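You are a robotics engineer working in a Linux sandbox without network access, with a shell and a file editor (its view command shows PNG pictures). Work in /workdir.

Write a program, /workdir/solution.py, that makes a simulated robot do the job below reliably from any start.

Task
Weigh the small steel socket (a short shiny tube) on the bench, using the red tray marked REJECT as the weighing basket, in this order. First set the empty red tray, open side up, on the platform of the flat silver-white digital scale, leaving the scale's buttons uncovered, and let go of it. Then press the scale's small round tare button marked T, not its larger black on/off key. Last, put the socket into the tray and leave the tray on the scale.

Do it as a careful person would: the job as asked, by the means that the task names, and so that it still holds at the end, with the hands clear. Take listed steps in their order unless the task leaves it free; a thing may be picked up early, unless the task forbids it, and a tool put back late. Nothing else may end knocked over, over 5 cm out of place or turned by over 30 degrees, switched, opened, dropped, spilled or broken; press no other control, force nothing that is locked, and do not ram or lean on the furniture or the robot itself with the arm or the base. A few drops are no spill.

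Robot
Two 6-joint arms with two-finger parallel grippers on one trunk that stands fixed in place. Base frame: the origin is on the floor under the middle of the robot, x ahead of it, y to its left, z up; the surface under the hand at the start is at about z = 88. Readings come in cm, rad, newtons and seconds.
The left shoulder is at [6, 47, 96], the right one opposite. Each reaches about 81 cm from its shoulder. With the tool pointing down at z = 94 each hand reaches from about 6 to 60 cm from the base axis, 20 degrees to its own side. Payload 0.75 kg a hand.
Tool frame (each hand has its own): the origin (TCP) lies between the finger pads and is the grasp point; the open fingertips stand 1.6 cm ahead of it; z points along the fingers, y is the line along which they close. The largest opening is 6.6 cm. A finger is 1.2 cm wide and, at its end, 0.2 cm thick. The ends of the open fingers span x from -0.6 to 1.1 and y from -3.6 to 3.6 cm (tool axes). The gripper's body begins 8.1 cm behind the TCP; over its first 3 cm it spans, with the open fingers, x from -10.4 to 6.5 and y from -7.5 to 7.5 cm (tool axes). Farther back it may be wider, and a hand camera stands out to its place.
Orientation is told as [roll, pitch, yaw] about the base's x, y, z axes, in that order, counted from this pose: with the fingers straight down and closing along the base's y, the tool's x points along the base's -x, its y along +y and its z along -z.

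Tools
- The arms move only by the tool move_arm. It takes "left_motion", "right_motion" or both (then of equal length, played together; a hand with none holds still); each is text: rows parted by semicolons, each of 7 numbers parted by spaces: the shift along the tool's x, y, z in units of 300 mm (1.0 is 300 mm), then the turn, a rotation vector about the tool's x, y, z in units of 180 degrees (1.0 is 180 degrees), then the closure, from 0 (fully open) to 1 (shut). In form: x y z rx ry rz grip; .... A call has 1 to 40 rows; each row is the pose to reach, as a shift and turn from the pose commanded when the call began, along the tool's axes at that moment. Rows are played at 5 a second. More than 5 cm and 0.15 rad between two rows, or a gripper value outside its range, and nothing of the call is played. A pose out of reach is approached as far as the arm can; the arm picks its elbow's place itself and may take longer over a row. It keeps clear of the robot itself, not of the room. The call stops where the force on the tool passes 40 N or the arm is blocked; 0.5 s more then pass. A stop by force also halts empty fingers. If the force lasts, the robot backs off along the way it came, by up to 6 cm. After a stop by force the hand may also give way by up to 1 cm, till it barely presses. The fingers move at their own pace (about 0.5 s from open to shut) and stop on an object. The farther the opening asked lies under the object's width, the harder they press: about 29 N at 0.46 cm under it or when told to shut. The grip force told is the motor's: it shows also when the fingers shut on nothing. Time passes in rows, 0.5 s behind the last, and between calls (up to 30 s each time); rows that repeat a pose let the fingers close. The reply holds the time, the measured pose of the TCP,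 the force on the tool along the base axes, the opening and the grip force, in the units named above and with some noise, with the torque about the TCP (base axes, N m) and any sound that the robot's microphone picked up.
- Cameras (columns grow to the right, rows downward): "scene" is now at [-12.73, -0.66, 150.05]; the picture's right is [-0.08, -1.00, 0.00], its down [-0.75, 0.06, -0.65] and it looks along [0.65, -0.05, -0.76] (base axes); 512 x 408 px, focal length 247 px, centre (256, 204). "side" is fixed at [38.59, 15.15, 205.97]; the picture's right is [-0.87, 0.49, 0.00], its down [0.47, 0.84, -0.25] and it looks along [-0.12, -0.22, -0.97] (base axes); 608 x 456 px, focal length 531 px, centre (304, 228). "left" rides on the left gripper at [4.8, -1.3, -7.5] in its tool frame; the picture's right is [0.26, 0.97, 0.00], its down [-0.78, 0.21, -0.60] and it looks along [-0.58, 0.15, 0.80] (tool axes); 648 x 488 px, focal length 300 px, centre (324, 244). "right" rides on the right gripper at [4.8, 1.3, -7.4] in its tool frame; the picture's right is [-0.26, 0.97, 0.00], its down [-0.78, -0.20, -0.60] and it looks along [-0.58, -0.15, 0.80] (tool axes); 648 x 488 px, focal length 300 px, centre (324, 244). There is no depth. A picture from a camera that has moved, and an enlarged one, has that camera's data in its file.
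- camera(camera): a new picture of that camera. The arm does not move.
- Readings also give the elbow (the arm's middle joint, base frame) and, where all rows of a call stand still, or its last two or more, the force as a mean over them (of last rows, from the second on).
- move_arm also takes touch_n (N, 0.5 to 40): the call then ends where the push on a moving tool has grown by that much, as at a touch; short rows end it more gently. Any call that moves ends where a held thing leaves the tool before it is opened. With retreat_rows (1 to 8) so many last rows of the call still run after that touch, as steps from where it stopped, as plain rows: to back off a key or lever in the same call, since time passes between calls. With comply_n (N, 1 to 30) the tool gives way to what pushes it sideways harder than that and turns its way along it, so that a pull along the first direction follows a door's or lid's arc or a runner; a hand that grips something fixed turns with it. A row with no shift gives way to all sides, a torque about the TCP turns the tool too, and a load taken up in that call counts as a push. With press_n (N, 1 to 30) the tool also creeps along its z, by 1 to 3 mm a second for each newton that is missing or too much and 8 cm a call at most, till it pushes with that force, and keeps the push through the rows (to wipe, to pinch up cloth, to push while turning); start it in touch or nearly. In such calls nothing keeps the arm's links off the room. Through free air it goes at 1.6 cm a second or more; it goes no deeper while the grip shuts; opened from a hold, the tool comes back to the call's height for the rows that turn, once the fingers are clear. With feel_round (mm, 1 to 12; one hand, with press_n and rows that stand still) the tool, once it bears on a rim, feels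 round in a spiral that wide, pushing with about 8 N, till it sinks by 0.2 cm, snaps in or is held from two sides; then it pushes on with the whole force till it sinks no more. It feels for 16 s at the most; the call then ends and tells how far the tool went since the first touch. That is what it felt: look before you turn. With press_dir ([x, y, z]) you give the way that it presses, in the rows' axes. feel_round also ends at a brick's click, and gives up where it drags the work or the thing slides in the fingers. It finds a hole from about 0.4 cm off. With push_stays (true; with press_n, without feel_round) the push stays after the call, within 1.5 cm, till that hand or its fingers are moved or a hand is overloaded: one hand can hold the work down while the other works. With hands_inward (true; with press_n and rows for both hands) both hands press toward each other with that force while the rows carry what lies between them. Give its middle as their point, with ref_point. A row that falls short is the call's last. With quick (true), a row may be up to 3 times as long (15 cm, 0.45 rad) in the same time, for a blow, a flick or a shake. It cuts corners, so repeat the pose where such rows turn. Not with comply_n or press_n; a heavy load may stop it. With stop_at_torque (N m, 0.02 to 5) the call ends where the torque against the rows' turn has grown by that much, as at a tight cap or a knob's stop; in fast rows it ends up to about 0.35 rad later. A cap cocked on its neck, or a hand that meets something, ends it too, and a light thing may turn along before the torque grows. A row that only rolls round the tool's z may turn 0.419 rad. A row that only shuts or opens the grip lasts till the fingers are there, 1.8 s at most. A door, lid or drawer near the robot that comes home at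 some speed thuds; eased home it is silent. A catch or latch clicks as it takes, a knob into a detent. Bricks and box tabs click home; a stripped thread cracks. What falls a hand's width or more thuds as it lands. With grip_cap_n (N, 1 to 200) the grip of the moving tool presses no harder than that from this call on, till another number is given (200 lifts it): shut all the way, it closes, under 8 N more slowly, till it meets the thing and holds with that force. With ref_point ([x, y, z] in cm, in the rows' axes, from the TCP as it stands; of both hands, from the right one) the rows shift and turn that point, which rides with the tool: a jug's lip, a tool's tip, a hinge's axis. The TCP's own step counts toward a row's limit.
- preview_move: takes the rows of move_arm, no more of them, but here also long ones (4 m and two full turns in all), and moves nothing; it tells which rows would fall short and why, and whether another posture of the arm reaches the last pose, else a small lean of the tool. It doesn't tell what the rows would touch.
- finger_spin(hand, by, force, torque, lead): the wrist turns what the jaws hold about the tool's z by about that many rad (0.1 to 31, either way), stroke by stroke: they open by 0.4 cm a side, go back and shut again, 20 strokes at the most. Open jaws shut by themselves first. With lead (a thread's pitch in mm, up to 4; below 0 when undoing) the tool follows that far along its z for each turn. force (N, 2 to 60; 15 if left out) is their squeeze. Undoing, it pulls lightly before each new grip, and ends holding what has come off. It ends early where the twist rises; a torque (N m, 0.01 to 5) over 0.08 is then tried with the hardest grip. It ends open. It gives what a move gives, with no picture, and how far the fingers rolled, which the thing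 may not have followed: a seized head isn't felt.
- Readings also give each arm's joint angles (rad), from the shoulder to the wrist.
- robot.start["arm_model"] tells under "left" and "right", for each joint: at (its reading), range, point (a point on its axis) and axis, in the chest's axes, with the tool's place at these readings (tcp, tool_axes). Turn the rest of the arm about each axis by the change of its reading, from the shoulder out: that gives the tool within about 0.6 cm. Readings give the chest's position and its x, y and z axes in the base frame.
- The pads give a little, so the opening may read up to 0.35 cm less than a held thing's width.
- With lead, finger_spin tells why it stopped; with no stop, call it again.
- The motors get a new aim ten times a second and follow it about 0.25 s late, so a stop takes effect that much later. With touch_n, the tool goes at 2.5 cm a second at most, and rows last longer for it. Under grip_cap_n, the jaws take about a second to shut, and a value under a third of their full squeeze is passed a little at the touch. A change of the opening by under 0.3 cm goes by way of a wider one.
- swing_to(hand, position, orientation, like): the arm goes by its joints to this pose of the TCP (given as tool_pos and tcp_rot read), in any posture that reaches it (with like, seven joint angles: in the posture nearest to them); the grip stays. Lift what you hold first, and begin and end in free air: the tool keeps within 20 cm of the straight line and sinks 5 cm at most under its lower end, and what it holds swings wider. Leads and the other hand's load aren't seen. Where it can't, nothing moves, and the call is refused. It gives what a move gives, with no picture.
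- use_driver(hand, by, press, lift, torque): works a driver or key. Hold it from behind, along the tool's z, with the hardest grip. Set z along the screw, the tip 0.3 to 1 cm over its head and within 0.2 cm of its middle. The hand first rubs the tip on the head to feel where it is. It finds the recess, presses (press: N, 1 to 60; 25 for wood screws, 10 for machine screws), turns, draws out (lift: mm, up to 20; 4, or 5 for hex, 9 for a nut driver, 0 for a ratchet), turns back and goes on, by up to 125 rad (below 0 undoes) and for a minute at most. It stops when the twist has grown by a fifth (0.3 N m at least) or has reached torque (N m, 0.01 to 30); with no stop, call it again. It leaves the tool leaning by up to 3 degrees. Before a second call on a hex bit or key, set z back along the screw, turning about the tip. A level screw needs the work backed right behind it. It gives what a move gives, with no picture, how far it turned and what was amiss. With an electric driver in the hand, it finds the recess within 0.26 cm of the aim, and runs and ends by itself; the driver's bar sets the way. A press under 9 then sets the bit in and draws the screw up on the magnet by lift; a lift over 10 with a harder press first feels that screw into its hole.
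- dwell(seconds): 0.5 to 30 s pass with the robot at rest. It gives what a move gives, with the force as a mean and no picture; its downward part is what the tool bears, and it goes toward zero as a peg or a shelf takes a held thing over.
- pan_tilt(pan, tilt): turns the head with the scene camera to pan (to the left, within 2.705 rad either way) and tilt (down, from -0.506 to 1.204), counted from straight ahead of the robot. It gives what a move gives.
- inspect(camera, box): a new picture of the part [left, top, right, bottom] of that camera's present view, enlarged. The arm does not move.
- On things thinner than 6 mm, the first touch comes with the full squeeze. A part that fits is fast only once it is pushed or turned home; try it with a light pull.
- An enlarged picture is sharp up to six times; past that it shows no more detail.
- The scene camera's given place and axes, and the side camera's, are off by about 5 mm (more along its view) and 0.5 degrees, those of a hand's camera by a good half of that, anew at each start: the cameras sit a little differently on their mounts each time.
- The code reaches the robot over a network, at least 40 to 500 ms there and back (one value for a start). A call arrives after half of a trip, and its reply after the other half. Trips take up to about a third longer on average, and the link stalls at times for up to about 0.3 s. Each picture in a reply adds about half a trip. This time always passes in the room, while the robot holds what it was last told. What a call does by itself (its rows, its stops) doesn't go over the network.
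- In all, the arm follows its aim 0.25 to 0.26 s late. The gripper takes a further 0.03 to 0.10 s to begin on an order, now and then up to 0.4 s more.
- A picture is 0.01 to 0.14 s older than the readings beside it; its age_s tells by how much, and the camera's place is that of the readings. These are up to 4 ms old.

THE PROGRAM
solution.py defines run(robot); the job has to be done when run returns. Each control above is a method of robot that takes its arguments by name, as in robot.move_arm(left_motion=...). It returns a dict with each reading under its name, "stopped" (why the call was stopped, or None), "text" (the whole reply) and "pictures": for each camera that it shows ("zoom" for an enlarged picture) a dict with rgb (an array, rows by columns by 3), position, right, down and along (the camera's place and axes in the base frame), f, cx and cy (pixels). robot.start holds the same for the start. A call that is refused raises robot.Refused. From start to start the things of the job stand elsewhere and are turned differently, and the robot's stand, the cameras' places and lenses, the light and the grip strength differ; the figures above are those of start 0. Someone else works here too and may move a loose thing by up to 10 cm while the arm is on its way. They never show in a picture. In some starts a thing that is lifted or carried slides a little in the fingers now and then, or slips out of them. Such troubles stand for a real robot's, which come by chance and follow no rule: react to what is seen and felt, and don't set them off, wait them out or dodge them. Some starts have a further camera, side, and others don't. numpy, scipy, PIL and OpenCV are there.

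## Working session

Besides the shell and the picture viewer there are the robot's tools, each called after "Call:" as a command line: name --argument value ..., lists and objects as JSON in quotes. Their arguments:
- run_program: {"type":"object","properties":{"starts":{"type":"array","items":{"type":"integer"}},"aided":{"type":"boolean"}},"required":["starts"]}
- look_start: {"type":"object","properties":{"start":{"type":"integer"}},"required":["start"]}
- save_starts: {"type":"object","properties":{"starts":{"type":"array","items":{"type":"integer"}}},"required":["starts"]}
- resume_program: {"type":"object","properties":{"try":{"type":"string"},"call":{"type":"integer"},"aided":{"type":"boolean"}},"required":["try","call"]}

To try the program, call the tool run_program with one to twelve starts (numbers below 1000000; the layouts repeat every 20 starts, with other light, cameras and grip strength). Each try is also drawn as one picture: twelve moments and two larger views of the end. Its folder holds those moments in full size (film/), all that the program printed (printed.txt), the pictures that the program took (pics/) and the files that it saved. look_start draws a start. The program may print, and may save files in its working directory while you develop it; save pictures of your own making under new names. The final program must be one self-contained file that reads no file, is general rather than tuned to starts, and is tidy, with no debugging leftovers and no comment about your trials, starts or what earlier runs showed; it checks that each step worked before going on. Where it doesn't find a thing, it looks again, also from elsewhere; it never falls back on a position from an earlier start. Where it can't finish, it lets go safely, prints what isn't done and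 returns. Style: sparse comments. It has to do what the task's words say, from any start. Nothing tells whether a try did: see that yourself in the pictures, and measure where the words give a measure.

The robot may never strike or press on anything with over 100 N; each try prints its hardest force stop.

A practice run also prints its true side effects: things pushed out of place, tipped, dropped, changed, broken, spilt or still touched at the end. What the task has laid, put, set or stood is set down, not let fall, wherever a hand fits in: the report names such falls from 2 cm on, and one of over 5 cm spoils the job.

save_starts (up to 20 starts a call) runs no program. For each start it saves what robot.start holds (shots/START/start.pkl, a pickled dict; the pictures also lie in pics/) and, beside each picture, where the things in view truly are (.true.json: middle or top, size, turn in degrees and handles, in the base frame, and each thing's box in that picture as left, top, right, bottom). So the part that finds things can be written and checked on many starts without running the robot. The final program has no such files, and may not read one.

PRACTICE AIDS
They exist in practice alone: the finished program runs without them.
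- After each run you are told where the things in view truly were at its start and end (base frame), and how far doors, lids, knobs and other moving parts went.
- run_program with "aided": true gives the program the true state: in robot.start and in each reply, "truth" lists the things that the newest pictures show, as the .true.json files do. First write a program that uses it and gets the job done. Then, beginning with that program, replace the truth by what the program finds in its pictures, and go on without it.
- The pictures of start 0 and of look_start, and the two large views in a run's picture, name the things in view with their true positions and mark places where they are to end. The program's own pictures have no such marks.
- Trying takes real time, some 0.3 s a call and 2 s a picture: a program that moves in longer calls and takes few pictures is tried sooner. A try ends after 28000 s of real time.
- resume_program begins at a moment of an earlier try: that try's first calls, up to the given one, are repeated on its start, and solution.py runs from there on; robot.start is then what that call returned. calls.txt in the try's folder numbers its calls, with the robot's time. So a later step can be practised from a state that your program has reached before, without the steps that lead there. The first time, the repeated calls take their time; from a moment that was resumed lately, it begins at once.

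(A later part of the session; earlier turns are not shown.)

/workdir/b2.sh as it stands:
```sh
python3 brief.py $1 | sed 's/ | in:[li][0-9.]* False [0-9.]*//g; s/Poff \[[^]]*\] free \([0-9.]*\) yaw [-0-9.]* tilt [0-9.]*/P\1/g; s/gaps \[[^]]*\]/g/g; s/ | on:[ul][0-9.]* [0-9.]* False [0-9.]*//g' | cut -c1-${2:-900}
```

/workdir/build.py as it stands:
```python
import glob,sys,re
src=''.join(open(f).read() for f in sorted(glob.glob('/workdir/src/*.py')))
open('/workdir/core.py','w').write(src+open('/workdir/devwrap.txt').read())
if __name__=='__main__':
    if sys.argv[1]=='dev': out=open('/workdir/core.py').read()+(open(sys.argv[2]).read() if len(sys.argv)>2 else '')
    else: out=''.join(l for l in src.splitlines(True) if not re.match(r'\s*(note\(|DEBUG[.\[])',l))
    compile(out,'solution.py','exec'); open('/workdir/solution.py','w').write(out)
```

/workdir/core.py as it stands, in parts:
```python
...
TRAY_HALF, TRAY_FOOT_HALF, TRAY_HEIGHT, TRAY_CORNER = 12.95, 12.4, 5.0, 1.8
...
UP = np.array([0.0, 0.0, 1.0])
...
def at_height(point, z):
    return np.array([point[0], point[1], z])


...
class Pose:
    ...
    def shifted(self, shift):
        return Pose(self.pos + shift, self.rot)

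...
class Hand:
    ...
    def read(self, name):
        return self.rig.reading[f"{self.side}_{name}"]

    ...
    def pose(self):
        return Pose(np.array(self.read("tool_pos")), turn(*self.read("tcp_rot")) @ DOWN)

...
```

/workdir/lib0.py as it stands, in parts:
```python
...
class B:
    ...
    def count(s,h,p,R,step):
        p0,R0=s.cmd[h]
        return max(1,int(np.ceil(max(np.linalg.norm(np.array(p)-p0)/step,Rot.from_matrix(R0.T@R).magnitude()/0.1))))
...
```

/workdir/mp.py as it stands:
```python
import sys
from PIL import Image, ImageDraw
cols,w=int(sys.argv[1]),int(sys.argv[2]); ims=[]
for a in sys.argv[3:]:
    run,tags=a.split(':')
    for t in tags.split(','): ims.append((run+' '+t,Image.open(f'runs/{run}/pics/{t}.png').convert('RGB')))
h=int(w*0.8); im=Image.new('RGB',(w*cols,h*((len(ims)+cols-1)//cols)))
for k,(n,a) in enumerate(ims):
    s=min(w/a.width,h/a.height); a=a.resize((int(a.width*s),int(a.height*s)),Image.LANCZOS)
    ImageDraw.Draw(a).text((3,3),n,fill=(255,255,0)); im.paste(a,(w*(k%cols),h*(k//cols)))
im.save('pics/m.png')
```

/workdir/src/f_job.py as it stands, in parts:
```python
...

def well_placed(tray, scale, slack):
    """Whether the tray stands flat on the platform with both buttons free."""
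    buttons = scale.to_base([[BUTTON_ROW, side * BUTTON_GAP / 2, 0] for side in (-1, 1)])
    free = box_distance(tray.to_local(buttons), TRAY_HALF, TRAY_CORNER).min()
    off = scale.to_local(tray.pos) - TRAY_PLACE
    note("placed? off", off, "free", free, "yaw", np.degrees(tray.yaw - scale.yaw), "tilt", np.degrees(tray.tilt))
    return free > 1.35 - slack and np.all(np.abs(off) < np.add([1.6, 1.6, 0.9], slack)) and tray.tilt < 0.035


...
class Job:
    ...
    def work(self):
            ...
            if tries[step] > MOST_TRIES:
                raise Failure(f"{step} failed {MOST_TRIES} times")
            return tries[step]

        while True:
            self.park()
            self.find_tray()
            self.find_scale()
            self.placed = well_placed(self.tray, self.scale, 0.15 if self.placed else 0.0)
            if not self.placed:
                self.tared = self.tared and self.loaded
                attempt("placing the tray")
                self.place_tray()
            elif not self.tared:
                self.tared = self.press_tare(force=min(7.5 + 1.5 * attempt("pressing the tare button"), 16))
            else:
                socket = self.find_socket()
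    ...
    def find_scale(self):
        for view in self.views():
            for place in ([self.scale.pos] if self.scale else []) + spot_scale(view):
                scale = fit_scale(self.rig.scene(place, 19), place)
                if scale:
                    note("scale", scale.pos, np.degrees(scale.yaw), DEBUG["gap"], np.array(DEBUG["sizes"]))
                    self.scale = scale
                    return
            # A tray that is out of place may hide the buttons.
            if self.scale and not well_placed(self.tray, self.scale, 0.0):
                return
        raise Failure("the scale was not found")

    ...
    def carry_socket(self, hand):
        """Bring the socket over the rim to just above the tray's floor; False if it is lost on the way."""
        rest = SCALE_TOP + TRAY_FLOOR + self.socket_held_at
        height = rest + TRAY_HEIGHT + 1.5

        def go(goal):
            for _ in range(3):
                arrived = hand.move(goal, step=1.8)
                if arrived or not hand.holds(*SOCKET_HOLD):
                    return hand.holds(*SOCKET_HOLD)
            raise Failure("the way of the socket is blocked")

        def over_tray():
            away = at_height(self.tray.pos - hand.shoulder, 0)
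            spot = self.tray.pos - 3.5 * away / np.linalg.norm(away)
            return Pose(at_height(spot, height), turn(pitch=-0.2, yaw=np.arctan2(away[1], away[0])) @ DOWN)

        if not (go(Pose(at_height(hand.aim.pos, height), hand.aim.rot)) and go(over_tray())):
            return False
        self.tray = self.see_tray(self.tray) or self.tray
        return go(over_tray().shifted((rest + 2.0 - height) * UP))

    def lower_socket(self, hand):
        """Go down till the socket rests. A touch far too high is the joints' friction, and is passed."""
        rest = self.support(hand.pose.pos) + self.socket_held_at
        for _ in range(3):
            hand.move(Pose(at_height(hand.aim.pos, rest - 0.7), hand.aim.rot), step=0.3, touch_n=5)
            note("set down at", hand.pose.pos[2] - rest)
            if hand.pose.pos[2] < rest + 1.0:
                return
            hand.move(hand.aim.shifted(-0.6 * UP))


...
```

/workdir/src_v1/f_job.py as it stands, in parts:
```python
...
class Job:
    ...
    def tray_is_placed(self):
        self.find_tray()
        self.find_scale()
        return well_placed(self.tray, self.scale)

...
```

View /workdir/pics/m.png

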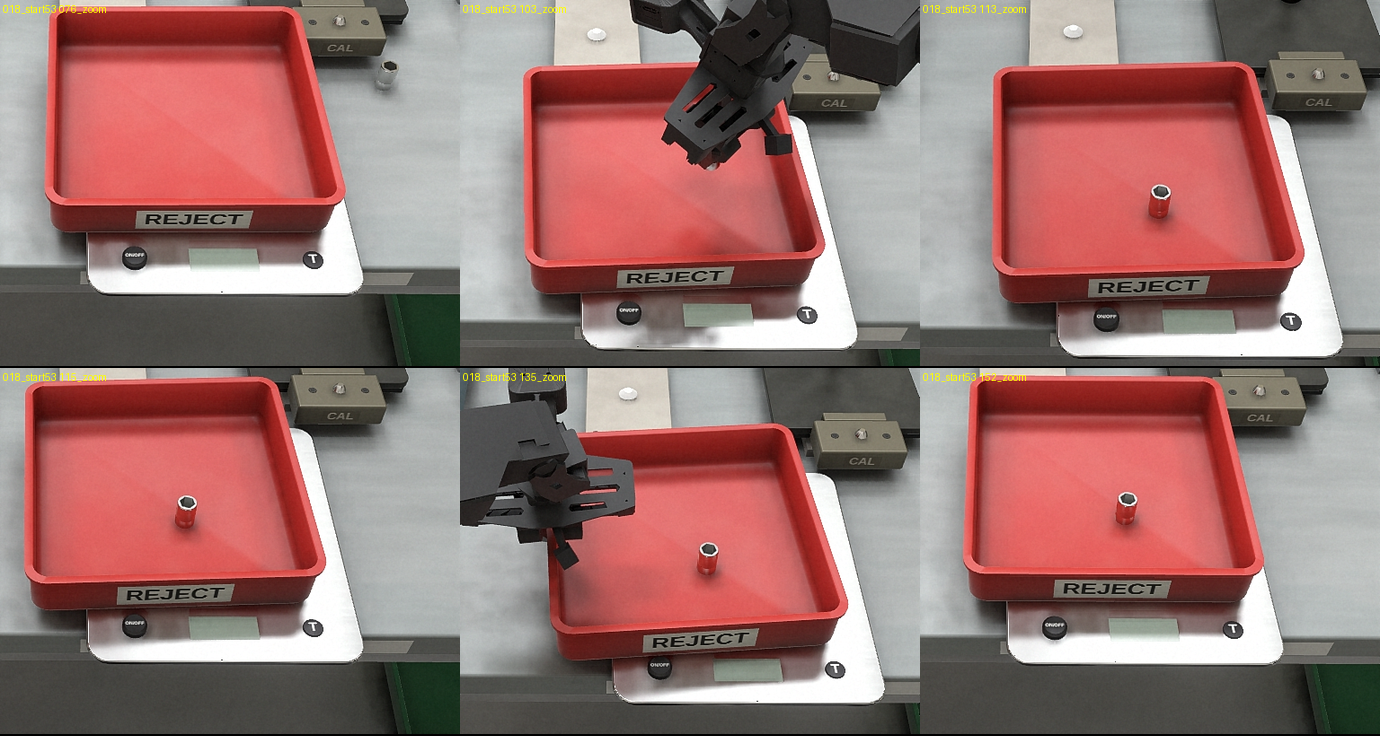

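```bash
cd /workdir && cat > t17.py <<'E'
import glob,re,sys,numpy as np
def vec(s): return np.array([float(x) for x in s.split()])
for f in sorted(sum((glob.glob(f'runs/{p}*/out.txt') for p in sys.argv[1:]),[])):
    L=open(f).read().splitlines()
    k=[i for i,l in enumerate(L) if ' miss [' in l]
    if not k: continue
    k=k[-1]
    mv=[(vec(m.group(1)),vec(m.group(2))) for l in L[k:] for m in [re.search(r'right to \[(.*?)\] lag \[(.*?)\]',l)] if m]
    if len(mv)<5: continue
    z0=(mv[0][0]+mv[0][1])[2]
    foot=[88+(a+b)[2]-z0 for a,b in mv[1:3]]
    tb=[l for l in L[:k] if re.search(r'#\d+ tray \(',l)][-1]; ta=[l for l in L[k:] if re.search(r'#\d+ tray \(',l)]
    T=[vec(re.search(r'tray \(\[(.*?)\]',l).group(1)) for l in [tb]+ta]
    print(f[5:-8],'from',mv[0][0][:2].round(0),'foot over rim: lifted %.2f over tray %.2f'%(foot[0]-94.8,foot[1]-94.8),'tray shifts',[np.round((b-a)[:2],2).tolist() for a,b in zip(T,T[1:])][:2])
E
python3 t17.py 017 012 009 008; ls runs/018_start63/pics | grep png | tr '\n' ' ' | cut -c600-; ls runs/018_start63/film
```

```text
008_start11 from [ 38. -33.] foot over rim: lifted 0.61 over tray 1.92 tray shifts [[0.0, 0.01], [0.0, -0.01]]
008_start16 from [ 25. -50.] foot over rim: lifted 1.32 over tray 1.71 tray shifts [[-0.05, -0.01], [0.05, 0.01]]
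008_start3 from [ 42. -40.] foot over rim: lifted 0.57 over tray 1.86 tray shifts [[-0.1, -0.02], [-0.29, 0.26]]
008_start9 from [ 46. -35.] foot over rim: lifted 0.22 over tray 1.64 tray shifts [[0.0, 0.0], [0.01, 0.0]]
009_start20 from [ 42. -52.] foot over rim: lifted 0.50 over tray 1.67 tray shifts [[-0.02, 0.01], [0.01, -0.01]]
009_start21 from [ 29. -33.] foot over rim: lifted 1.11 over tray 1.88 tray shifts [[-0.01, -0.01], [0.01, 0.01]]
009_start24 from [ 53. -35.] foot over rim: lifted -0.07 over tray 1.83 tray shifts [[-0.03, -0.01], [0.02, -0.01]]
009_start25 from [ 43. -37.] foot over rim: lifted 0.61 over tray 1.79 tray shifts [[-0.02, -0.01], [0.02, 0.01]]
009_start26 from [ 49. -23.] foot over rim: lifted -6.69 over tray 1.61 tray shifts [[-0.01, 0.0], [0.01, 0.0]]
009_start27 from [ 48. -41.] foot over rim: lifted 0.19 over tray 1.88 tray shifts [[0.0, -0.01], [-0.04, 0.01]]
009_start28 from [ 48. -30.] foot over rim: lifted 0.17 over tray 1.75 tray shifts [[-0.02, 0.0], [0.01, 0.0]]
009_start30 from [ 40. -24.] foot over rim: lifted 0.53 over tray 1.69 tray shifts [[0.0, -0.01], [0.0, 0.02]]
012_start22 from [ 39. -48.] foot over rim: lifted 0.40 over tray 1.39 tray shifts [[0.0, 0.01], [-0.01, -0.01]]
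012_start32 from [ 33. -44.] foot over rim: lifted 0.84 over tray 1.27 tray shifts [[0.02, -0.01], [-0.02, 0.01]]
012_start33 from [ 51. -33.] foot over rim: lifted -0.45 over tray 1.42 tray shifts [[-0.01, -0.01], [-0.38, 0.33]]
012_start34 from [ 41. -44.] foot over rim: lifted 0.32 over tray 1.34 tray shifts [[0.0, 0.0], [0.0, 0.0]]
012_start35 from [ 30. -35.] foot over rim: lifted 0.81 over tray 1.18 tray shifts [[-0.03, -0.01], [0.02, 0.01]]
012_start37 from [ 44. -34.] foot over rim: lifted -0.04 over tray 1.26 tray shifts [[-0.01, 0.0], [0.01, 0.0]]
012_start38 from [ 39. -44.] foot over rim: lifted 0.56 over tray 1.17 tray shifts [[0.0, 0.01], [0.0, -0.01]]
012_start39 from [ 38. -40.] foot over rim: lifted 0.52 over tray 1.26 tray shifts [[0.01, 0.0], [0.01, 0.0]]
017_start40 from [ 42. -52.] foot over rim: lifted 0.16 over tray 1.31 tray shifts [[0.02, -0.01], [-0.02, 0.01]]
017_start41 from [ 29. -33.] foot over rim: lifted 0.59 over tray 0.98 tray shifts [[-0.01, -0.01], [0.01, 0.01]]
017_start42 from [ 39. -48.] foot over rim: lifted 0.46 over tray 1.40 tray shifts [[-0.06, 0.01], [0.07, -0.01]]
017_start43 from [ 42. -40.] foot over rim: lifted 0.17 over tray 1.21 tray shifts [[0.0, -0.01], [-0.01, 0.01]]
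017_start44 from [ 46. -29.] foot over rim: lifted -0.28 over tray 1.11 tray shifts [[-0.01, 0.0], [0.01, 0.0]]
017_start45 from [ 43. -37.] foot over rim: lifted 0.06 over tray 1.09 tray shifts [[0.02, 0.0], [-0.02, 0.0]]
017_start46 from [ 47. -24.] foot over rim: lifted -0.44 over tray 1.21 tray shifts [[0.0, -0.01], [0.01, 0.01]]
017_start47 from [ 42. -34.] foot over rim: lifted 0.05 over tray 1.43 tray shifts [[0.01, -0.02], [0.0, 0.02]]
017_start48 from [ 42. -30.] foot over rim: lifted 0.07 over tray 1.15 tray shifts [[0.02, 0.0], [-0.01, 0.0]]
017_start49 from [ 38. -34.] foot over rim: lifted 0.31 over tray 1.33 tray shifts [[0.02, 0.0], [-0.01, 0.0]]
017_start50 from [ 39. -24.] foot over rim: lifted 0.05 over tray 1.12 tray shifts [[0.0, -0.01], [0.0, 0.01]]
017_start51 from [ 39. -32.] foot over rim: lifted 0.13 over tray 1.28 tray shifts [[-0.02, 0.0], [0.01, 0.0]]
083_zoom.png 084_zoom.png 088_right.png 089_zoom.png 092_right.png 093_zoom.png 098_scene.png 099_zoom.png 100_scene.png 101_zoom.png 102_zoom.png 103_zoom.png 104_zoom.png 105_zoom.png 109_right.png 110_zoom.png 112_right.png 113_zoom.png 115_right.png 116_zoom.png 119_right.png 120_zoom.png 125_zoom.png 134_scene.png 135_zoom.png 136_scene.png 137_zoom.png 138_zoom.png 
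00_0s.png
01_11s.png
02_18s.png
03_28s.png
04_50s.png
05_58s.png
06_70s.png
07_82s.png
08_88s.png
09_99s.png
10_121s.png
11_123s.png
```

```bash
cd /workdir && python3 mp.py 3 460 018_start63:089_zoom,093_zoom,099_zoom,120_zoom,125_zoom,135_zoom; for r in 012_start33 008_start3 017_start50 017_start51; do echo == $r; sed -n '/ miss \[/,$p' runs/$r/out.txt | grep -v "in tray\|scale\|placed" | cut -c1-130 | head -12; done; sed -n 104,116p runs/018_start63/calls.txt | tr '\n' ';'; echo; sed -n 83,95p runs/018_start52/calls.txt | tr '\n' ';'
```

```text
== 012_start33
78s #49 miss [-0.28 -0.11  0.06]
80s #49 right to [ 50.62 -32.87  89.83] lag [-0.12  0.09 -0.24] F (-0.50 -0.20 8.30) open 1.61 None None
82s #49 right to [ 50.62 -32.87  98.29] lag [-0.16  0.02 -2.35] F (0.80 0.50 -8.00) open 1.61 None None
86s #49 right to [ 39.86 -12.1   98.29] lag [-0.23 -0.27 -0.48] F (-1.60 -2.20 2.00) open 1.61 None None
86s #50 tray ([42.29 -9.6  94.97] [-0.3  0.1  0.2]) [17 30 30 30]
87s #50 right to [ 39.85 -12.11  93.79] lag [-0.08 -0.09 -0.12] F (2.10 2.20 6.40) open 1.61 None None
90s #50 right to [ 39.85 -12.11  91.09] lag [-0.12 -0.15  0.67] F (-4.90 -4.00 -1.80) open 1.61 stopped in row 9 (right hand): the
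90s #50 set down at -0.03
91s #50 right to [ 39.73 -12.26  91.76] lag [-0.12 -0.17  0.11] F (-8.00 -9.70 -3.30) open 3.61 None None
94s #50 right to [ 39.73 -12.26 104.  ] lag [ 0.15  0.18 -1.29] F (0.20 -0.60 -7.90) open 3.61 None None
97s #50 right to [ 26. -54. 113.] lag [0.36 0.21 0.51] F (-0.50 0.50 -9.00) open 3.61 None None
98s #52 tray ([41.91 -9.27 94.98] [-0.3  0.1  0.3]) [30 30 30 30]
== 008_start3
90s #49 miss [-0.07 -0.07 -0.27]
93s #49 right to [ 42.07 -40.01  89.7 ] lag [0.07 0.31 0.22] F (-5.60 -0.40 2.80) open 1.66 None None
95s #49 right to [ 42.07 -40.01  98.62] lag [-0.2   0.17 -1.33] F (-0.10 1.40 -10.30) open 1.66 None None
99s #49 right to [ 39.9  -11.66  98.62] lag [-0.09 -0.23 -0.04] F (-12.90 -13.80 -5.90) open 1.66 None None
99s #50 tray ([42.23 -9.15 94.87] [-0.3  1.   0.8]) [13 30 30 30]
101s #50 right to [ 39.81 -11.68  94.12] lag [0.08 0.06 0.57] F (4.00 3.70 6.50) open 1.66 None None
104s #50 right to [ 39.81 -11.68  90.12] lag [0.12 0.18 1.92] F (-3.00 -4.80 -5.10) open 1.48 stopped in row 12 (right hand): the 
104s #50 set down at -0.08
106s #50 right to [ 39.93 -11.5   92.04] lag [-0.1  -0.23  0.05] F (-5.30 -6.40 -3.90) open 3.47 None None
108s #50 right to [ 39.93 -11.5  104.  ] lag [ 0.04 -0.06 -1.46] F (-1.10 -2.30 -9.70) open 3.47 None None
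112s #50 right to [ 26. -54. 113.] lag [ 0.01  0.03 -0.07] F (-1.80 1.90 -9.20) open 3.47 None None
112s #52 tray ([41.94 -8.89 94.95] [-0.2  0.2  0.4]) [30 30 30 30]
== 017_start50
88s #49 miss [-0.12 -0.12 -0.  ]
91s #49 right to [ 39.47 -24.42  90.38] lag [ 0.03 -0.07 -0.08] F (-3.10 -2.60 3.70) open 1.60 None None
93s #49 right to [ 39.47 -24.42  99.  ] lag [-0.2  -0.26 -1.85] F (-0.10 0.10 -8.60) open 1.60 None None
96s #49 right to [35.3  -7.46 99.  ] lag [-0.11 -0.32 -0.78] F (-10.60 -14.80 -4.90) open 1.60 None None
96s #50 tray ([37.39 -4.66 94.84] [-0.2  0.1  0.4]) [17 30 30 30]
98s #50 right to [35.31 -7.47 94.5 ] lag [-0.   -0.05 -0.26] F (2.80 2.00 5.30) open 1.60 None None
99s #50 right to [35.31 -7.47 91.8 ] lag [-0.02 -0.12  1.57] F (-3.90 -7.50 -2.70) open 1.60 stopped in row 6 (right hand): the fo
99s #50 set down at 0.87
102s #50 right to [35.31 -7.47 93.37] lag [ 0.02 -0.19  0.01] F (-2.80 -1.60 -1.20) open 3.60 None None
104s #50 right to [ 35.31  -7.47 104.  ] lag [ 0.06 -0.09 -1.33] F (-0.40 -2.40 -8.70) open 3.60 None None
108s #50 right to [ 26. -54. 113.] lag [-0.17  0.16  0.71] F (-6.80 3.60 -11.00) open 3.60 None None
108s #52 tray ([37.39 -4.65 94.83] [-0.3  0.   0.4]) [30 30 30 30]
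== 017_start51
78s #47 miss [ 0.2  -0.06 -0.05]
80s #47 right to [ 38.51 -32.24  90.5 ] lag [-0.12  0.01 -0.07] F (-3.70 -1.50 5.00) open 1.59 None None
82s #47 right to [ 38.51 -32.24  99.13] lag [-0.27 -0.05 -1.77] F (0.80 -1.40 -10.20) open 1.59 None None
85s #47 right to [ 39.74 -17.59  99.13] lag [-0.27 -0.34 -0.62] F (-13.20 -12.00 -5.80) open 1.59 None None
85s #48 tray ([ 42.36 -15.28  94.94] [-0.3  0.1 -0.3]) [19 30 30 26]
86s #48 right to [ 39.72 -17.58  94.63] lag [-0.17 -0.11  0.01] F (1.70 1.00 7.10) open 1.59 None None
88s #48 right to [ 39.72 -17.58  91.93] lag [-0.11 -0.04  1.19] F (-4.40 -4.00 -3.60) open 1.59 stopped in row 8 (right hand): the
88s #48 set down at 0.49
90s #48 right to [ 39.72 -17.58  93.12] lag [-0.24 -0.18 -0.01] F (-8.30 -6.80 -5.00) open 3.59 None None
92s #48 right to [ 39.72 -17.58 104.  ] lag [ 0.05  0.01 -1.46] F (0.20 1.10 -9.50) open 3.59 None None
95s #48 right to [ 26. -54. 113.] lag [0.17 0.07 0.08] F (2.60 0.70 -8.90) open 3.59 None None
96s #50 tray ([ 42.37 -15.28  94.92] [-0.4  0.1 -0.2]) [30 30 30 30]
104 101.5 s camera;105 101.7 s inspect;106 103.7 s move_arm;107 105.7 s move_arm;108 109.3 s move_arm;109 109.4 s inspect;110 111.4 s move_arm;111 112.9 s move_arm;112 114.5 s move_arm;113 116.8 s move_arm;114 120.6 s move_arm;115 121.5 s swing_to;116 121.6 s camera;
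83 98.1 s inspect;84 100.4 s move_arm;85 102.6 s move_arm;86 107.4 s move_arm;87 107.7 s inspect;88 109.3 s move_arm;89 111.9 s move_arm;90 114.1 s move_arm;91 116.5 s move_arm;92 120.3 s move_arm;93 121.3 s swing_to;94 121.6 s camera;95 122.1 s inspect;
```

View /workdir/pics/m.png

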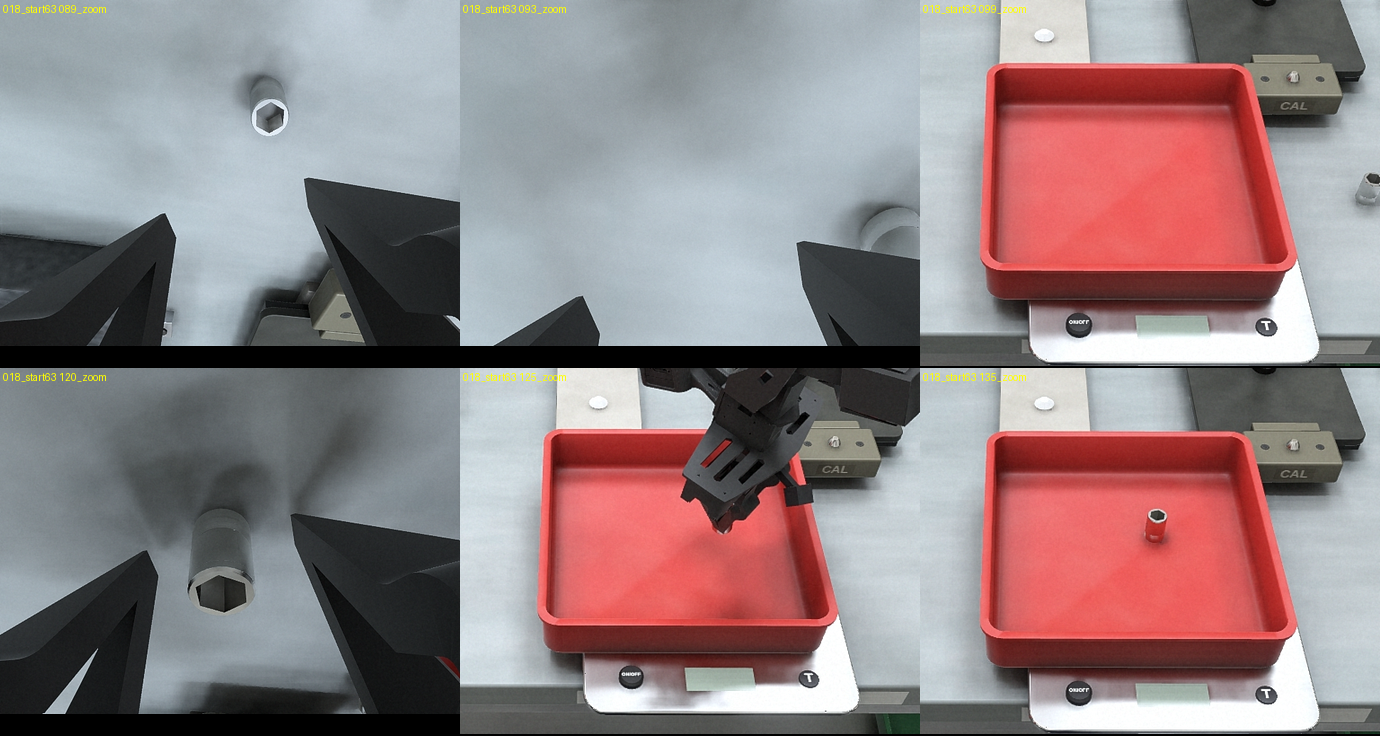

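```bash
cd /workdir && rm -rf src_v4 && cp -r src src_v4 && python3 - <<'E'
p='src/f_job.py'; s=open(p).read()
def rep(a,b):
    global s
    assert s.count(a)==1,(a,s.count(a)); s=s.replace(a,b)
rep('''def well_placed(tray, scale, slack):
    """Whether the tray stands flat on the platform with both buttons free."""
''','''def well_placed(tray, scale, settled=False):
    """Whether the tray stands flat on the platform with both buttons free. Once settled it may shift a little."""
    least_free, most_off = (1.2, [2.6, 2.6, 1.05]) if settled else (1.35, [1.6, 1.6, 0.9])
''')
rep("    return free > 1.35 - slack and np.all(np.abs(off) < np.add([1.6, 1.6, 0.9], slack)) and tray.tilt < 0.035",
    "    return free > least_free and np.all(np.abs(off) < most_off) and tray.tilt < 0.035")
rep("well_placed(self.tray, self.scale, 0.15 if self.placed else 0.0)","well_placed(self.tray, self.scale, settled=self.placed)")
rep("well_placed(self.tray, self.scale, 0.0)","well_placed(self.tray, self.scale)")
rep("        height = rest + TRAY_HEIGHT + 1.5\n","        height = rest + TRAY_HEIGHT + 2.0\n")
rep('''        if not (go(Pose(at_height(hand.aim.pos, height), hand.aim.rot)) and go(over_tray())):
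            return False
''','''        if not go(Pose(at_height(hand.aim.pos, height), hand.aim.rot)):
            return False
        sag = np.clip(height - hand.pose.pos[2], 0, 3)
        if not (go(hand.aim.shifted(sag * UP)) and go(over_tray())):
            return False
''')
rep('''"""Go down till the socket rests. A touch far too high is the joints' friction, and is passed."""''',
    '''"""Go down till the socket rests. An early touch may be the joints' friction, so it is tried again."""''')
rep("            if hand.pose.pos[2] < rest + 1.0:","            if hand.pose.pos[2] < rest + 0.4:")
open(p,'w').write(s)
E
python3 build.py dev; sed -i 's/for a,b in mv\[1:3\]/for a,b in mv[2:4]/' t17.py
```

```text
(no output)
```

Call:
run_program --starts '[53,33,46,44,63,50]'

```text
start 53: the program ran to its end; ended at 111 s after 101 calls; force stops 0; side effects: none; picture: runs/019_start53/film.png
truly, at the start (base frame, cm): parts tray middle [40.4, 17.5, 90.5], turned -85.0 degrees; parts scale pan top [39.5, -12.5, 89.8], turned -90.0 degrees; parts scale tare button middle [26.6, -20.3, 89.9], slid to -0.0 (shut 0.0, open 0.2); socket middle [50.1, -32.2, 89.4], turned -12.0 degrees; scale power key middle [26.6, -4.7, 90.1], slid to -0.0 (shut 0.0, open 0.3); parts scale middle [37.7, -12.5, 88.9], turned -90.0 degrees; tester reset button middle [57.2, 23.0, 94.4], slid to -0.0 (shut 0.0, open 0.3); leak test button middle [57.2, 28.0, 94.4], slid to -0.0 (shut 0.0, open 0.3); lid latch middle [65.0, 18.8, 101.2], turned to 0.0 degrees (shut 0.0, open 95.0); calibration pallet middle [67.8, -27.5, 95.3], turned -90.0 degrees
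truly, at the end (base frame, cm): parts tray middle [41.5, -9.6, 92.3], turned -90.0 degrees; parts scale pan top [39.5, -12.5, 89.8], turned -90.0 degrees; parts scale tare button middle [26.6, -20.3, 89.9], slid to -0.0 (shut 0.0, open 0.2); socket middle [38.8, -11.5, 91.6], turned 13.0 degrees; tester power switch middle [52.4, 44.2, 90.8], turned to 40.0 degrees (shut -40.0, open 40.0); leak test button middle [57.2, 28.0, 94.4], slid to -0.0 (shut 0.0, open 0.3)
truly, parts that move: parts scale tare button slides from 0 (shut) to 2 (open) mm: -0 at the start, -0 to 2 on the way, -0 at the end; scale power key slides from 0 (shut) to 3 (open) mm: -0 at the start, -0 to -0 on the way, -0 at the end; tester reset button slides from 0 (shut) to 3 (open) mm: -0 at the start, -0 to -0 on the way, -0 at the end; leak test button slides from 0 (shut) to 3 (open) mm: -0 at the start, -0 to -0 on the way, -0 at the end; lid latch turns from 0 (shut) to 95 (open) degrees: 0 at the start, 0 to 0 on the way, 0 at the end; tester power switch turns from -40 (shut) to 40 (open) degrees: 40 at the start, 40 to 40 on the way, 40 at the end; leak tester lid turns from 0 (shut) to 100 (open) degrees: -0 at the start, -0 to -0 on the way, -0 at the end; probe plunger slides from 0 (shut) to 60 (open) mm: -0 at the start, -0 to -0 on the way, -0 at the end
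Done: the tray is on the scale, the scale was tared and the socket is in the tray.

start 33: the program ran to its end; ended at 110 s after 114 calls; force stops 0; side effects: none; picture: runs/019_start33/film.png
truly, at the start (base frame, cm): parts tray middle [40.4, 17.5, 90.5], turned -85.0 degrees; parts scale pan top [39.5, -12.5, 89.8], turned -90.0 degrees; parts scale tare button middle [26.6, -20.3, 89.9], slid to -0.0 (shut 0.0, open 0.2); socket middle [50.1, -32.2, 89.4], turned -12.0 degrees; scale power key middle [26.6, -4.7, 90.1], slid to -0.0 (shut 0.0, open 0.3); parts scale middle [37.7, -12.5, 88.9], turned -90.0 degrees; tester reset button middle [57.2, 23.0, 94.4], slid to -0.0 (shut 0.0, open 0.3); lid latch middle [65.0, 18.8, 101.2], turned to 0.0 degrees (shut 0.0, open 95.0); leak test button middle [57.2, 28.0, 94.4], slid to -0.0 (shut 0.0, open 0.3)
truly, at the end (base frame, cm): parts tray middle [41.5, -9.7, 92.3], turned -90.0 degrees; parts scale pan top [39.5, -12.5, 89.8], turned -90.0 degrees; parts scale tare button middle [26.6, -20.3, 89.9], slid to -0.0 (shut 0.0, open 0.2); socket middle [39.1, -10.9, 91.6], turned 13.0 degrees; tester power switch middle [52.4, 44.2, 90.8], turned to 40.0 degrees (shut -40.0, open 40.0); leak test button middle [57.2, 28.0, 94.4], slid to -0.0 (shut 0.0, open 0.3)
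truly, parts that move: parts scale tare button slides from 0 (shut) to 2 (open) mm: -0 at the start, -0 to 2 on the way, -0 at the end; scale power key slides from 0 (shut) to 3 (open) mm: -0 at the start, -0 to -0 on the way, -0 at the end; tester reset button slides from 0 (shut) to 3 (open) mm: -0 at the start, -0 to -0 on the way, -0 at the end; lid latch turns from 0 (shut) to 95 (open) degrees: 0 at the start, 0 to 0 on the way, 0 at the end; leak test button slides from 0 (shut) to 3 (open) mm: -0 at the start, -0 to -0 on the way, -0 at the end; tester power switch turns from -40 (shut) to 40 (open) degrees: 40 at the start, 40 to 40 on the way, 40 at the end; leak tester lid turns from 0 (shut) to 100 (open) degrees: -0 at the start, -0 to -0 on the way, -0 at the end; probe plunger slides from 0 (shut) to 60 (open) mm: -0 at the start, -0 to -0 on the way, -0 at the end
Done: the tray is on the scale, the scale was tared and the socket is in the tray.

start 46: the program ran to its end; ended at 126 s after 121 calls; force stops 0; side effects: none; picture: runs/019_start46/film.png
truly, at the start (base frame, cm): parts tray middle [44.4, 24.2, 90.5], turned 17.0 degrees; parts scale pan top [44.5, -7.5, 89.8], turned -90.0 degrees; parts scale tare button middle [31.6, -15.3, 89.9], slid to -0.0 (shut 0.0, open 0.2); socket middle [46.9, -25.0, 89.4], turned -138.0 degrees; scale power key middle [31.6, 0.3, 90.1], slid to -0.0 (shut 0.0, open 0.3); parts scale middle [42.7, -7.5, 88.9], turned -90.0 degrees; tester reset button middle [62.2, 28.0, 94.4], slid to -0.0 (shut 0.0, open 0.3)
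truly, at the end (base frame, cm): parts tray middle [46.8, -4.4, 92.3], turned 1.0 degrees; parts scale pan top [44.5, -7.5, 89.8], turned -90.0 degrees; parts scale tare button middle [31.6, -15.3, 89.9], slid to -0.0 (shut 0.0, open 0.2); socket middle [44.0, -7.7, 91.6], turned -132.0 degrees; tester power switch middle [57.4, 49.2, 90.8], turned to 40.0 degrees (shut -40.0, open 40.0)
truly, parts that move: parts scale tare button slides from 0 (shut) to 2 (open) mm: -0 at the start, -0 to 2 on the way, -0 at the end; scale power key slides from 0 (shut) to 3 (open) mm: -0 at the start, -0 to -0 on the way, -0 at the end; tester reset button slides from 0 (shut) to 3 (open) mm: -0 at the start, -0 to -0 on the way, -0 at the end; tester power switch turns from -40 (shut) to 40 (open) degrees: 40 at the start, 40 to 40 on the way, 40 at the end; leak test button slides from 0 (shut) to 3 (open) mm: -0 at the start, -0 to -0 on the way, -0 at the end; lid latch turns from 0 (shut) to 95 (open) degrees: 0 at the start, 0 to 0 on the way, 0 at the end; leak tester lid turns from 0 (shut) to 100 (open) degrees: -0 at the start, -0 to -0 on the way, -0 at the end
Done: the tray is on the scale, the scale was tared and the socket is in the tray.

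start 44: the program ran to its end; ended at 124 s after 125 calls; force stops 0; side effects: none; picture: runs/019_start44/film.png
truly, at the start (base frame, cm): parts tray middle [39.3, 26.6, 90.5], turned 4.0 degrees; parts scale pan top [39.5, -7.5, 89.8], turned -90.0 degrees; parts scale tare button middle [26.6, -15.3, 89.9], slid to -0.0 (shut 0.0, open 0.2); socket middle [52.7, -35.2, 89.4], turned -127.0 degrees; scale power key middle [26.6, 0.3, 90.1], slid to -0.0 (shut 0.0, open 0.3); parts scale middle [37.7, -7.5, 88.9], turned -90.0 degrees; tester reset button middle [57.2, 28.0, 94.4], slid to -0.0 (shut 0.0, open 0.3); leak test button middle [57.2, 33.0, 94.4], slid to -0.0 (shut 0.0, open 0.3); lid latch middle [65.0, 23.8, 101.2], turned to 0.0 degrees (shut 0.0, open 95.0)
truly, at the end (base frame, cm): parts tray middle [41.6, -4.7, 92.3], turned 0.0 degrees; parts scale pan top [39.5, -7.5, 89.8], turned -90.0 degrees; parts scale tare button middle [26.6, -15.3, 89.9], slid to -0.0 (shut 0.0, open 0.2); socket middle [39.7, -8.0, 91.6], turned -75.0 degrees; tester power switch middle [52.4, 49.2, 90.8], turned to 40.0 degrees (shut -40.0, open 40.0); leak test button middle [57.2, 33.0, 94.4], slid to -0.0 (shut 0.0, open 0.3); setting block middle [58.0, -73.5, 89.0], turned -94.0 degrees
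truly, parts that move: parts scale tare button slides from 0 (shut) to 2 (open) mm: -0 at the start, -0 to 2 on the way, -0 at the end; scale power key slides from 0 (shut) to 3 (open) mm: -0 at the start, -0 to -0 on the way, -0 at the end; tester reset button slides from 0 (shut) to 3 (open) mm: -0 at the start, -0 to -0 on the way, -0 at the end; leak test button slides from 0 (shut) to 3 (open) mm: -0 at the start, -0 to -0 on the way, -0 at the end; lid latch turns from 0 (shut) to 95 (open) degrees: 0 at the start, 0 to 0 on the way, 0 at the end; tester power switch turns from -40 (shut) to 40 (open) degrees: 40 at the start, 40 to 40 on the way, 40 at the end; leak tester lid turns from 0 (shut) to 100 (open) degrees: -0 at the start, -0 to -0 on the way, -0 at the end; probe plunger slides from 0 (shut) to 60 (open) mm: -0 at the start, -0 to -0 on the way, -0 at the end
Done: the tray is on the scale, the scale was tared and the socket is in the tray.

start 63: the program ran to its end; ended at 126 s after 120 calls; force stops 0; side effects: none; picture: runs/019_start63/film.png
truly, at the start (base frame, cm): parts tray middle [39.2, 15.1, 90.5], turned 174.0 degrees; parts scale pan top [39.5, -12.5, 89.8], turned -90.0 degrees; parts scale tare button middle [26.6, -20.3, 89.9], slid to -0.0 (shut 0.0, open 0.2); socket middle [41.8, -39.8, 89.4], turned 131.0 degrees; scale power key middle [26.6, -4.7, 90.1], slid to -0.0 (shut 0.0, open 0.3); parts scale middle [37.7, -12.5, 88.9], turned -90.0 degrees; tester reset button middle [57.2, 23.0, 94.4], slid to -0.0 (shut 0.0, open 0.3); lid latch middle [65.0, 18.8, 101.2], turned to 0.0 degrees (shut 0.0, open 95.0); leak test button middle [57.2, 28.0, 94.4], slid to -0.0 (shut 0.0, open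 0.3); calibration pallet middle [67.8, -27.5, 95.3], turned -90.0 degrees
truly, at the end (base frame, cm): parts tray middle [41.6, -9.5, 92.3], turned -180.0 degrees; parts scale pan top [39.5, -12.5, 89.8], turned -90.0 degrees; parts scale tare button middle [26.6, -20.3, 89.9], slid to -0.0 (shut 0.0, open 0.2); socket middle [39.1, -13.3, 91.6], turned 171.0 degrees; tester power switch middle [52.4, 44.2, 90.8], turned to 40.0 degrees (shut -40.0, open 40.0); leak test button middle [57.2, 28.0, 94.4], slid to -0.0 (shut 0.0, open 0.3)
truly, parts that move: parts scale tare button slides from 0 (shut) to 2 (open) mm: -0 at the start, -0 to 2 on the way, -0 at the end; scale power key slides from 0 (shut) to 3 (open) mm: -0 at the start, -0 to -0 on the way, -0 at the end; tester reset button slides from 0 (shut) to 3 (open) mm: -0 at the start, -0 to -0 on the way, -0 at the end; lid latch turns from 0 (shut) to 95 (open) degrees: 0 at the start, 0 to 0 on the way, 0 at the end; leak test button slides from 0 (shut) to 3 (open) mm: -0 at the start, -0 to -0 on the way, -0 at the end; tester power switch turns from -40 (shut) to 40 (open) degrees: 40 at the start, 40 to 40 on the way, 40 at the end; leak tester lid turns from 0 (shut) to 100 (open) degrees: -0 at the start, -0 to -0 on the way, -0 at the end; probe plunger slides from 0 (shut) to 60 (open) mm: -0 at the start, -0 to -0 on the way, -0 at the end
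Done: the tray is on the scale, the scale was tared and the socket is in the tray.

start 50: the program ran to its end; ended at 157 s after 143 calls; force stops 0; side effects: none; picture: runs/019_start50/film.png
truly, at the start (base frame, cm): parts tray middle [34.1, 22.6, 90.5], turned -68.0 degrees; parts scale pan top [34.5, -7.5, 89.8], turned -90.0 degrees; parts scale tare button middle [21.6, -15.3, 89.9], slid to -0.0 (shut 0.0, open 0.2); socket middle [39.8, -24.7, 89.4], turned -171.0 degrees; parts scale middle [32.7, -7.5, 88.9], turned -90.0 degrees; scale power key middle [21.6, 0.3, 90.1], slid to -0.0 (shut 0.0, open 0.3); tester reset button middle [52.2, 28.0, 94.4], slid to -0.0 (shut 0.0, open 0.3); leak test button middle [52.2, 33.0, 94.4], slid to -0.0 (shut 0.0, open 0.3); lid latch middle [60.0, 23.8, 101.2], turned to 0.0 degrees (shut 0.0, open 95.0); calibration pallet middle [62.8, -22.5, 95.3], turned -90.0 degrees
truly, at the end (base frame, cm): parts tray middle [36.8, -4.7, 92.3], turned -90.0 degrees; parts scale pan top [34.5, -7.5, 89.8], turned -90.0 degrees; parts scale tare button middle [21.6, -15.3, 89.9], slid to -0.0 (shut 0.0, open 0.2); socket middle [35.2, -7.8, 91.6], turned -140.0 degrees; tester power switch middle [47.4, 49.2, 90.8], turned to 40.0 degrees (shut -40.0, open 40.0); leak test button middle [52.2, 33.0, 94.4], slid to -0.0 (shut 0.0, open 0.3); tester reset button middle [52.2, 28.0, 94.4], slid to -0.0 (shut 0.0, open 0.3); setting block middle [53.0, -73.5, 89.0], turned -94.0 degrees; cast housing middle [62.8, -55.0, 94.7], turned -90.0 degrees
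truly, parts that move: parts scale tare button slides from 0 (shut) to 2 (open) mm: -0 at the start, -0 to 2 on the way, -0 at the end; scale power key slides from 0 (shut) to 3 (open) mm: -0 at the start, -0 to -0 on the way, -0 at the end; tester reset button slides from 0 (shut) to 3 (open) mm: -0 at the start, -0 to -0 on the way, -0 at the end; leak test button slides from 0 (shut) to 3 (open) mm: -0 at the start, -0 to -0 on the way, -0 at the end; lid latch turns from 0 (shut) to 95 (open) degrees: 0 at the start, 0 to 0 on the way, 0 at the end; tester power switch turns from -40 (shut) to 40 (open) degrees: 40 at the start, 40 to 40 on the way, 40 at the end; leak tester lid turns from 0 (shut) to 100 (open) degrees: -0 at the start, -0 to -0 on the way, -0 at the end; probe plunger slides from 0 (shut) to 60 (open) mm: -0 at the start, -0 to -0 on the way, -0 at the end
Done: the tray is on the scale, the scale was tared and the socket is in the tray.
```

```bash
cd /workdir && python3 t17.py 019; sh b2.sh 019 600
```

```text
019_start33 from [ 50. -33.] foot over rim: lifted 2.36 over tray 1.74 tray shifts [[0.01, 0.0], [-0.18, 0.13]]
019_start44 from [ 53. -35.] foot over rim: lifted 2.39 over tray 1.68 tray shifts [[0.0, 0.0], [-0.01, 0.0]]
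019_start46 from [ 41. -24.] foot over rim: lifted 2.54 over tray 1.62 tray shifts [[0.03, -0.01], [-0.01, 0.01]]
019_start50 from [ 40. -31.] foot over rim: lifted 2.35 over tray 1.69 tray shifts [[-0.02, -0.01], [0.02, 0.01]]
019_start53 from [ 50. -33.] foot over rim: lifted 2.46 over tray 1.76 tray shifts [[-0.05, 0.0], [-0.13, 0.1]]
019_start63 from [ 48. -39.] foot over rim: lifted 2.40 over tray 1.61 tray shifts [[0.01, -0.01], [-0.02, 0.0]]
019_start33 Fmax 25| P9.18 | !#11 wall False [ 2.23 -0.04] 1.00 | P11.09 | g | P2.19 | T | on:u0.54 88.00 True (0.22 0.40) | u0.80 | h20 | u0.82 | u0.80 | u0.63 | down -0.01 | P2.00 | in:u0.85 True 0.00
019_start44 Fmax 24| P12.98 | !#16 STOP  row 14 (left hand): the held thing left the tool; the commanded pose is now the | P5.79 | g | P2.06 | T | on:u0.52 88.00 True (0.07 0.15) | u0.82 | h10 | u0.71 | u0.67 | u0.63 | down 0.24 | P2.04 | in:u0.75 True 0.00
019_start46 Fmax 28| !#2 mount None ([-0.09  0.33 -0.32] 0.73) | P9.84 | g | g | P2.25 | T | on:u0.49 88.00 True (0.03 0.00) | u0.83 | h50 | !#47 NO SIGHT ( | P2.24 | MOVED <u [ 40.97 -24.77  90.8 ] y51 z0.980 s0.65> | u0.77 | h50 | u0.70 | u0.80 | u0.77 | down 0.13 | P2.27 | in:u0.79 True 0.00
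019_start50 Fmax 22| P8.47 | !#16 STOP  row 12 (left hand): the held thing left the tool; the commanded pose is now the | P3.79 | g | P2.30 | T | on:u0.71 88.00 True (0.10 0.22) | u0.73 | h70 | !#59 NO SIGHT ( | P2.31 | MOVED <u [ 40.54 -30.99  90.8 ] y7 z0.962 s0.61> | u0.83 | h20 | u0.80 | u0.77 | u0.61 | down 0.04 | P2.31 | in:u0.78 True 0.00
019_start53 Fmax 24| P9.17 | g | P2.16 | T | on:u0.58 88.00 True (0.22 0.44) | u0.89 | h20 | u0.84 | u0.77 | u0.60 | down -0.02 | P1.98 | in:u0.84 True 0.00
019_start63 Fmax 27| P8.39 | g | g | P2.07 | T | on:u0.63 88.00 True (0.05 0.01) | u0.90 | h20 | !#46 NO SIGHT () | P2.08 | MOVED <u [ 47.62 -40.34  90.8 ] y4 z0.982 s0.66> | u0.88 | h20 | u0.81 | u0.82 | u0.58 | down 0.04 | P2.08 | in:u0.83 True 0.00
```

```bash
cd /workdir && for r in 019_start44 019_start50 017_start44 017_start43; do echo == $r; grep -E "^[0-9]+s #(13|14|15|16|17) " runs/$r/out.txt | cut -c1-125 | head -9; done
```

```text
== 019_start44
19s #13 tray ([39.8  26.39 93.04] [-0.   0.   4.2]) [30 16 30 30]
21s #13 left to [38.93 39.06 91.65] lag [-0.07  0.07 -0.11] F (0.30 -0.60 5.90) open 0.36 None None
21s #14 tray ([39.81 25.93 93.01] [0.  0.  4.1]) [30 13 30 30]
23s #14 left to [37.94 38.91 95.88] lag [-0.53  0.14 -1.59] F (0.50 -0.50 -14.10) open 0.36 None None
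23s #15 tray ([38.35 26.06 95.6 ] [0.9 0.9 3.6]) [30 12 30 30]
25s #15 left to [37.94 38.91 97.39] lag [-0.46  0.1  -1.6 ] F (-0.90 -1.30 -12.30) open 0.36 None None
25s #16 tray ([38.37 26.07 97.26] [0.1 0.  3.7]) [30 11 30 30]
28s #16 left to [40.81 24.93 96.9 ] lag [-0.55  2.08 -0.91] F (10.60 -10.50 0.20) open 0.00 stopped in row 14 (left hand): th
28s #17 tray ([39.82 18.77 93.01] [0.1 0.  2.4]) [30 21 18 30]
== 019_start50
22s #13 tray ([34.66 22.75 92.97] [-0.  -0.1 22.4]) [30 13 30 30]
24s #13 left to [30.26 33.47 91.49] lag [-0.02 -0.09  0.13] F (-0.50 -1.20 9.80) open 0.36 None None
24s #14 tray ([34.72 22.83 92.94] [-0.  -0.1 22.7]) [30 11 30 30]
27s #14 left to [29.32 33.33 95.94] lag [-0.37  0.43 -1.27] F (1.60 -0.70 -14.20) open 0.36 None None
27s #15 tray ([33.51 23.05 96.05] [-0.6  0.9 23.3]) [30 10 30 30]
28s #15 left to [29.32 33.33 97.27] lag [-0.29  0.37 -1.27] F (2.80 -2.10 -13.50) open 0.36 None None
28s #16 tray ([33.62 22.98 97.26] [-0.   0.3 23.5]) [30 10 30 30]
32s #16 left to [35.59 23.67 96.8 ] lag [-0.96  1.23 -0.66] F (8.70 -9.70 -0.50) open 0.00 stopped in row 12 (left hand): the
32s #17 tray ([34.72 17.26 93.92] [-3.6  0.4 14.3]) [20 19 30 30]
== 017_start44
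19s #13 tray ([39.8  26.37 93.04] [-0.   0.   4.2]) [30 17 30 30]
21s #13 left to [38.89 39.04 91.63] lag [-0.06  0.05 -0.13] F (0.70 -1.30 5.70) open 0.36 None None
21s #14 tray ([39.81 25.89 93.03] [-0.   0.   4.1]) [30 13 30 30]
24s #14 left to [37.91 38.88 95.85] lag [-0.54  0.13 -1.57] F (-0.10 -2.00 -14.30) open 0.36 None None
24s #15 tray ([38.24 25.99 95.6 ] [0.9 0.8 3.2]) [30 12 30 30]
25s #15 left to [37.9  38.88 97.34] lag [-0.48  0.09 -1.63] F (0.50 -1.80 -14.50) open 0.36 None None
25s #16 tray ([38.29 26.01 97.21] [0.1 0.4 3.5]) [30 11 30 30]
29s #16 left to [40.78 24.97 96.92] lag [-0.35  0.47 -0.96] F (-9.70 10.30 -5.70) open 0.36 None None
29s #17 tray ([40.45 12.04 97.78] [-1.2 -1.6  0.2]) [30 10 30 30]
== 017_start43
28s #13 tray ([40.16 14.74 93.01] [ 0.   0.  -7.2]) [27 16 30 30]
30s #13 left to [41.73 26.8  91.57] lag [-0.    0.23 -0.07] F (3.40 -1.40 10.00) open 0.37 None None
30s #14 tray ([40.14 14.62 93.03] [ 0.   0.  -7.2]) [25 14 30 30]
34s #14 left to [40.72 26.65 95.85] lag [-0.53  0.28 -2.19] F (2.50 -3.60 -14.20) open 0.37 None None
34s #15 tray ([38.71 14.51 95.29] [-0.3  1.5 -6.7]) [24 12 30 30]
36s #15 left to [40.7  26.64 97.95] lag [-0.35  0.39 -2.26] F (1.40 -0.70 -14.70) open 0.37 None None
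36s #16 tray ([38.81 14.62 97.2 ] [-0.1 -0.1 -6.8]) [25 12 30 30]
39s #16 left to [41.35 19.07 97.57] lag [-0.24  1.52 -0.89] F (8.10 -10.40 1.60) open 0.00 stopped in row 9 (left hand): the 
39s #17 tray ([39.58 13.15 93.08] [-0.1  0.1 -4.5]) [20 19 30 30]
```

```bash
cd /workdir && python3 build.py final && awk 'length>120{print FILENAME": "FNR": "length}' solution.py; grep -n "note\|DEBUG\|open(\|pickle\|truth" solution.py; python3 -c "import solution" && cp solution.py final_v2.py && md5sum solution.py; diff final_v1.py final_v2.py
```

```text
f159da38adcf48775193c0e48fdff3fc  solution.py
703,704c703,705
< def well_placed(tray, scale, slack):
<     """Whether the tray stands flat on the platform with both buttons free."""
---
> def well_placed(tray, scale, settled=False):
>     """Whether the tray stands flat on the platform with both buttons free. Once settled it may shift a little."""
>     least_free, most_off = (1.2, [2.6, 2.6, 1.05]) if settled else (1.35, [1.6, 1.6, 0.9])
708c709
<     return free > 1.35 - slack and np.all(np.abs(off) < np.add([1.6, 1.6, 0.9], slack)) and tray.tilt < 0.035
---
>     return free > least_free and np.all(np.abs(off) < most_off) and tray.tilt < 0.035
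766c767
<             self.placed = well_placed(self.tray, self.scale, 0.15 if self.placed else 0.0)
---
>             self.placed = well_placed(self.tray, self.scale, settled=self.placed)
841c842
<             if self.scale and not well_placed(self.tray, self.scale, 0.0):
---
>             if self.scale and not well_placed(self.tray, self.scale):
1076c1077
<         height = rest + TRAY_HEIGHT + 1.5
---
>         height = rest + TRAY_HEIGHT + 2.0
1090c1091,1094
<         if not (go(Pose(at_height(hand.aim.pos, height), hand.aim.rot)) and go(over_tray())):
---
>         if not go(Pose(at_height(hand.aim.pos, height), hand.aim.rot)):
>             return False
>         sag = np.clip(height - hand.pose.pos[2], 0, 3)
>         if not (go(hand.aim.shifted(sag * UP)) and go(over_tray())):
1096c1100
<         """Go down till the socket rests. A touch far too high is the joints' friction, and is passed."""
---
>         """Go down till the socket rests. An early touch may be the joints' friction, so it is tried again."""
1100c1104
<             if hand.pose.pos[2] < rest + 1.0:
---
>             if hand.pose.pos[2] < rest + 0.4:
```

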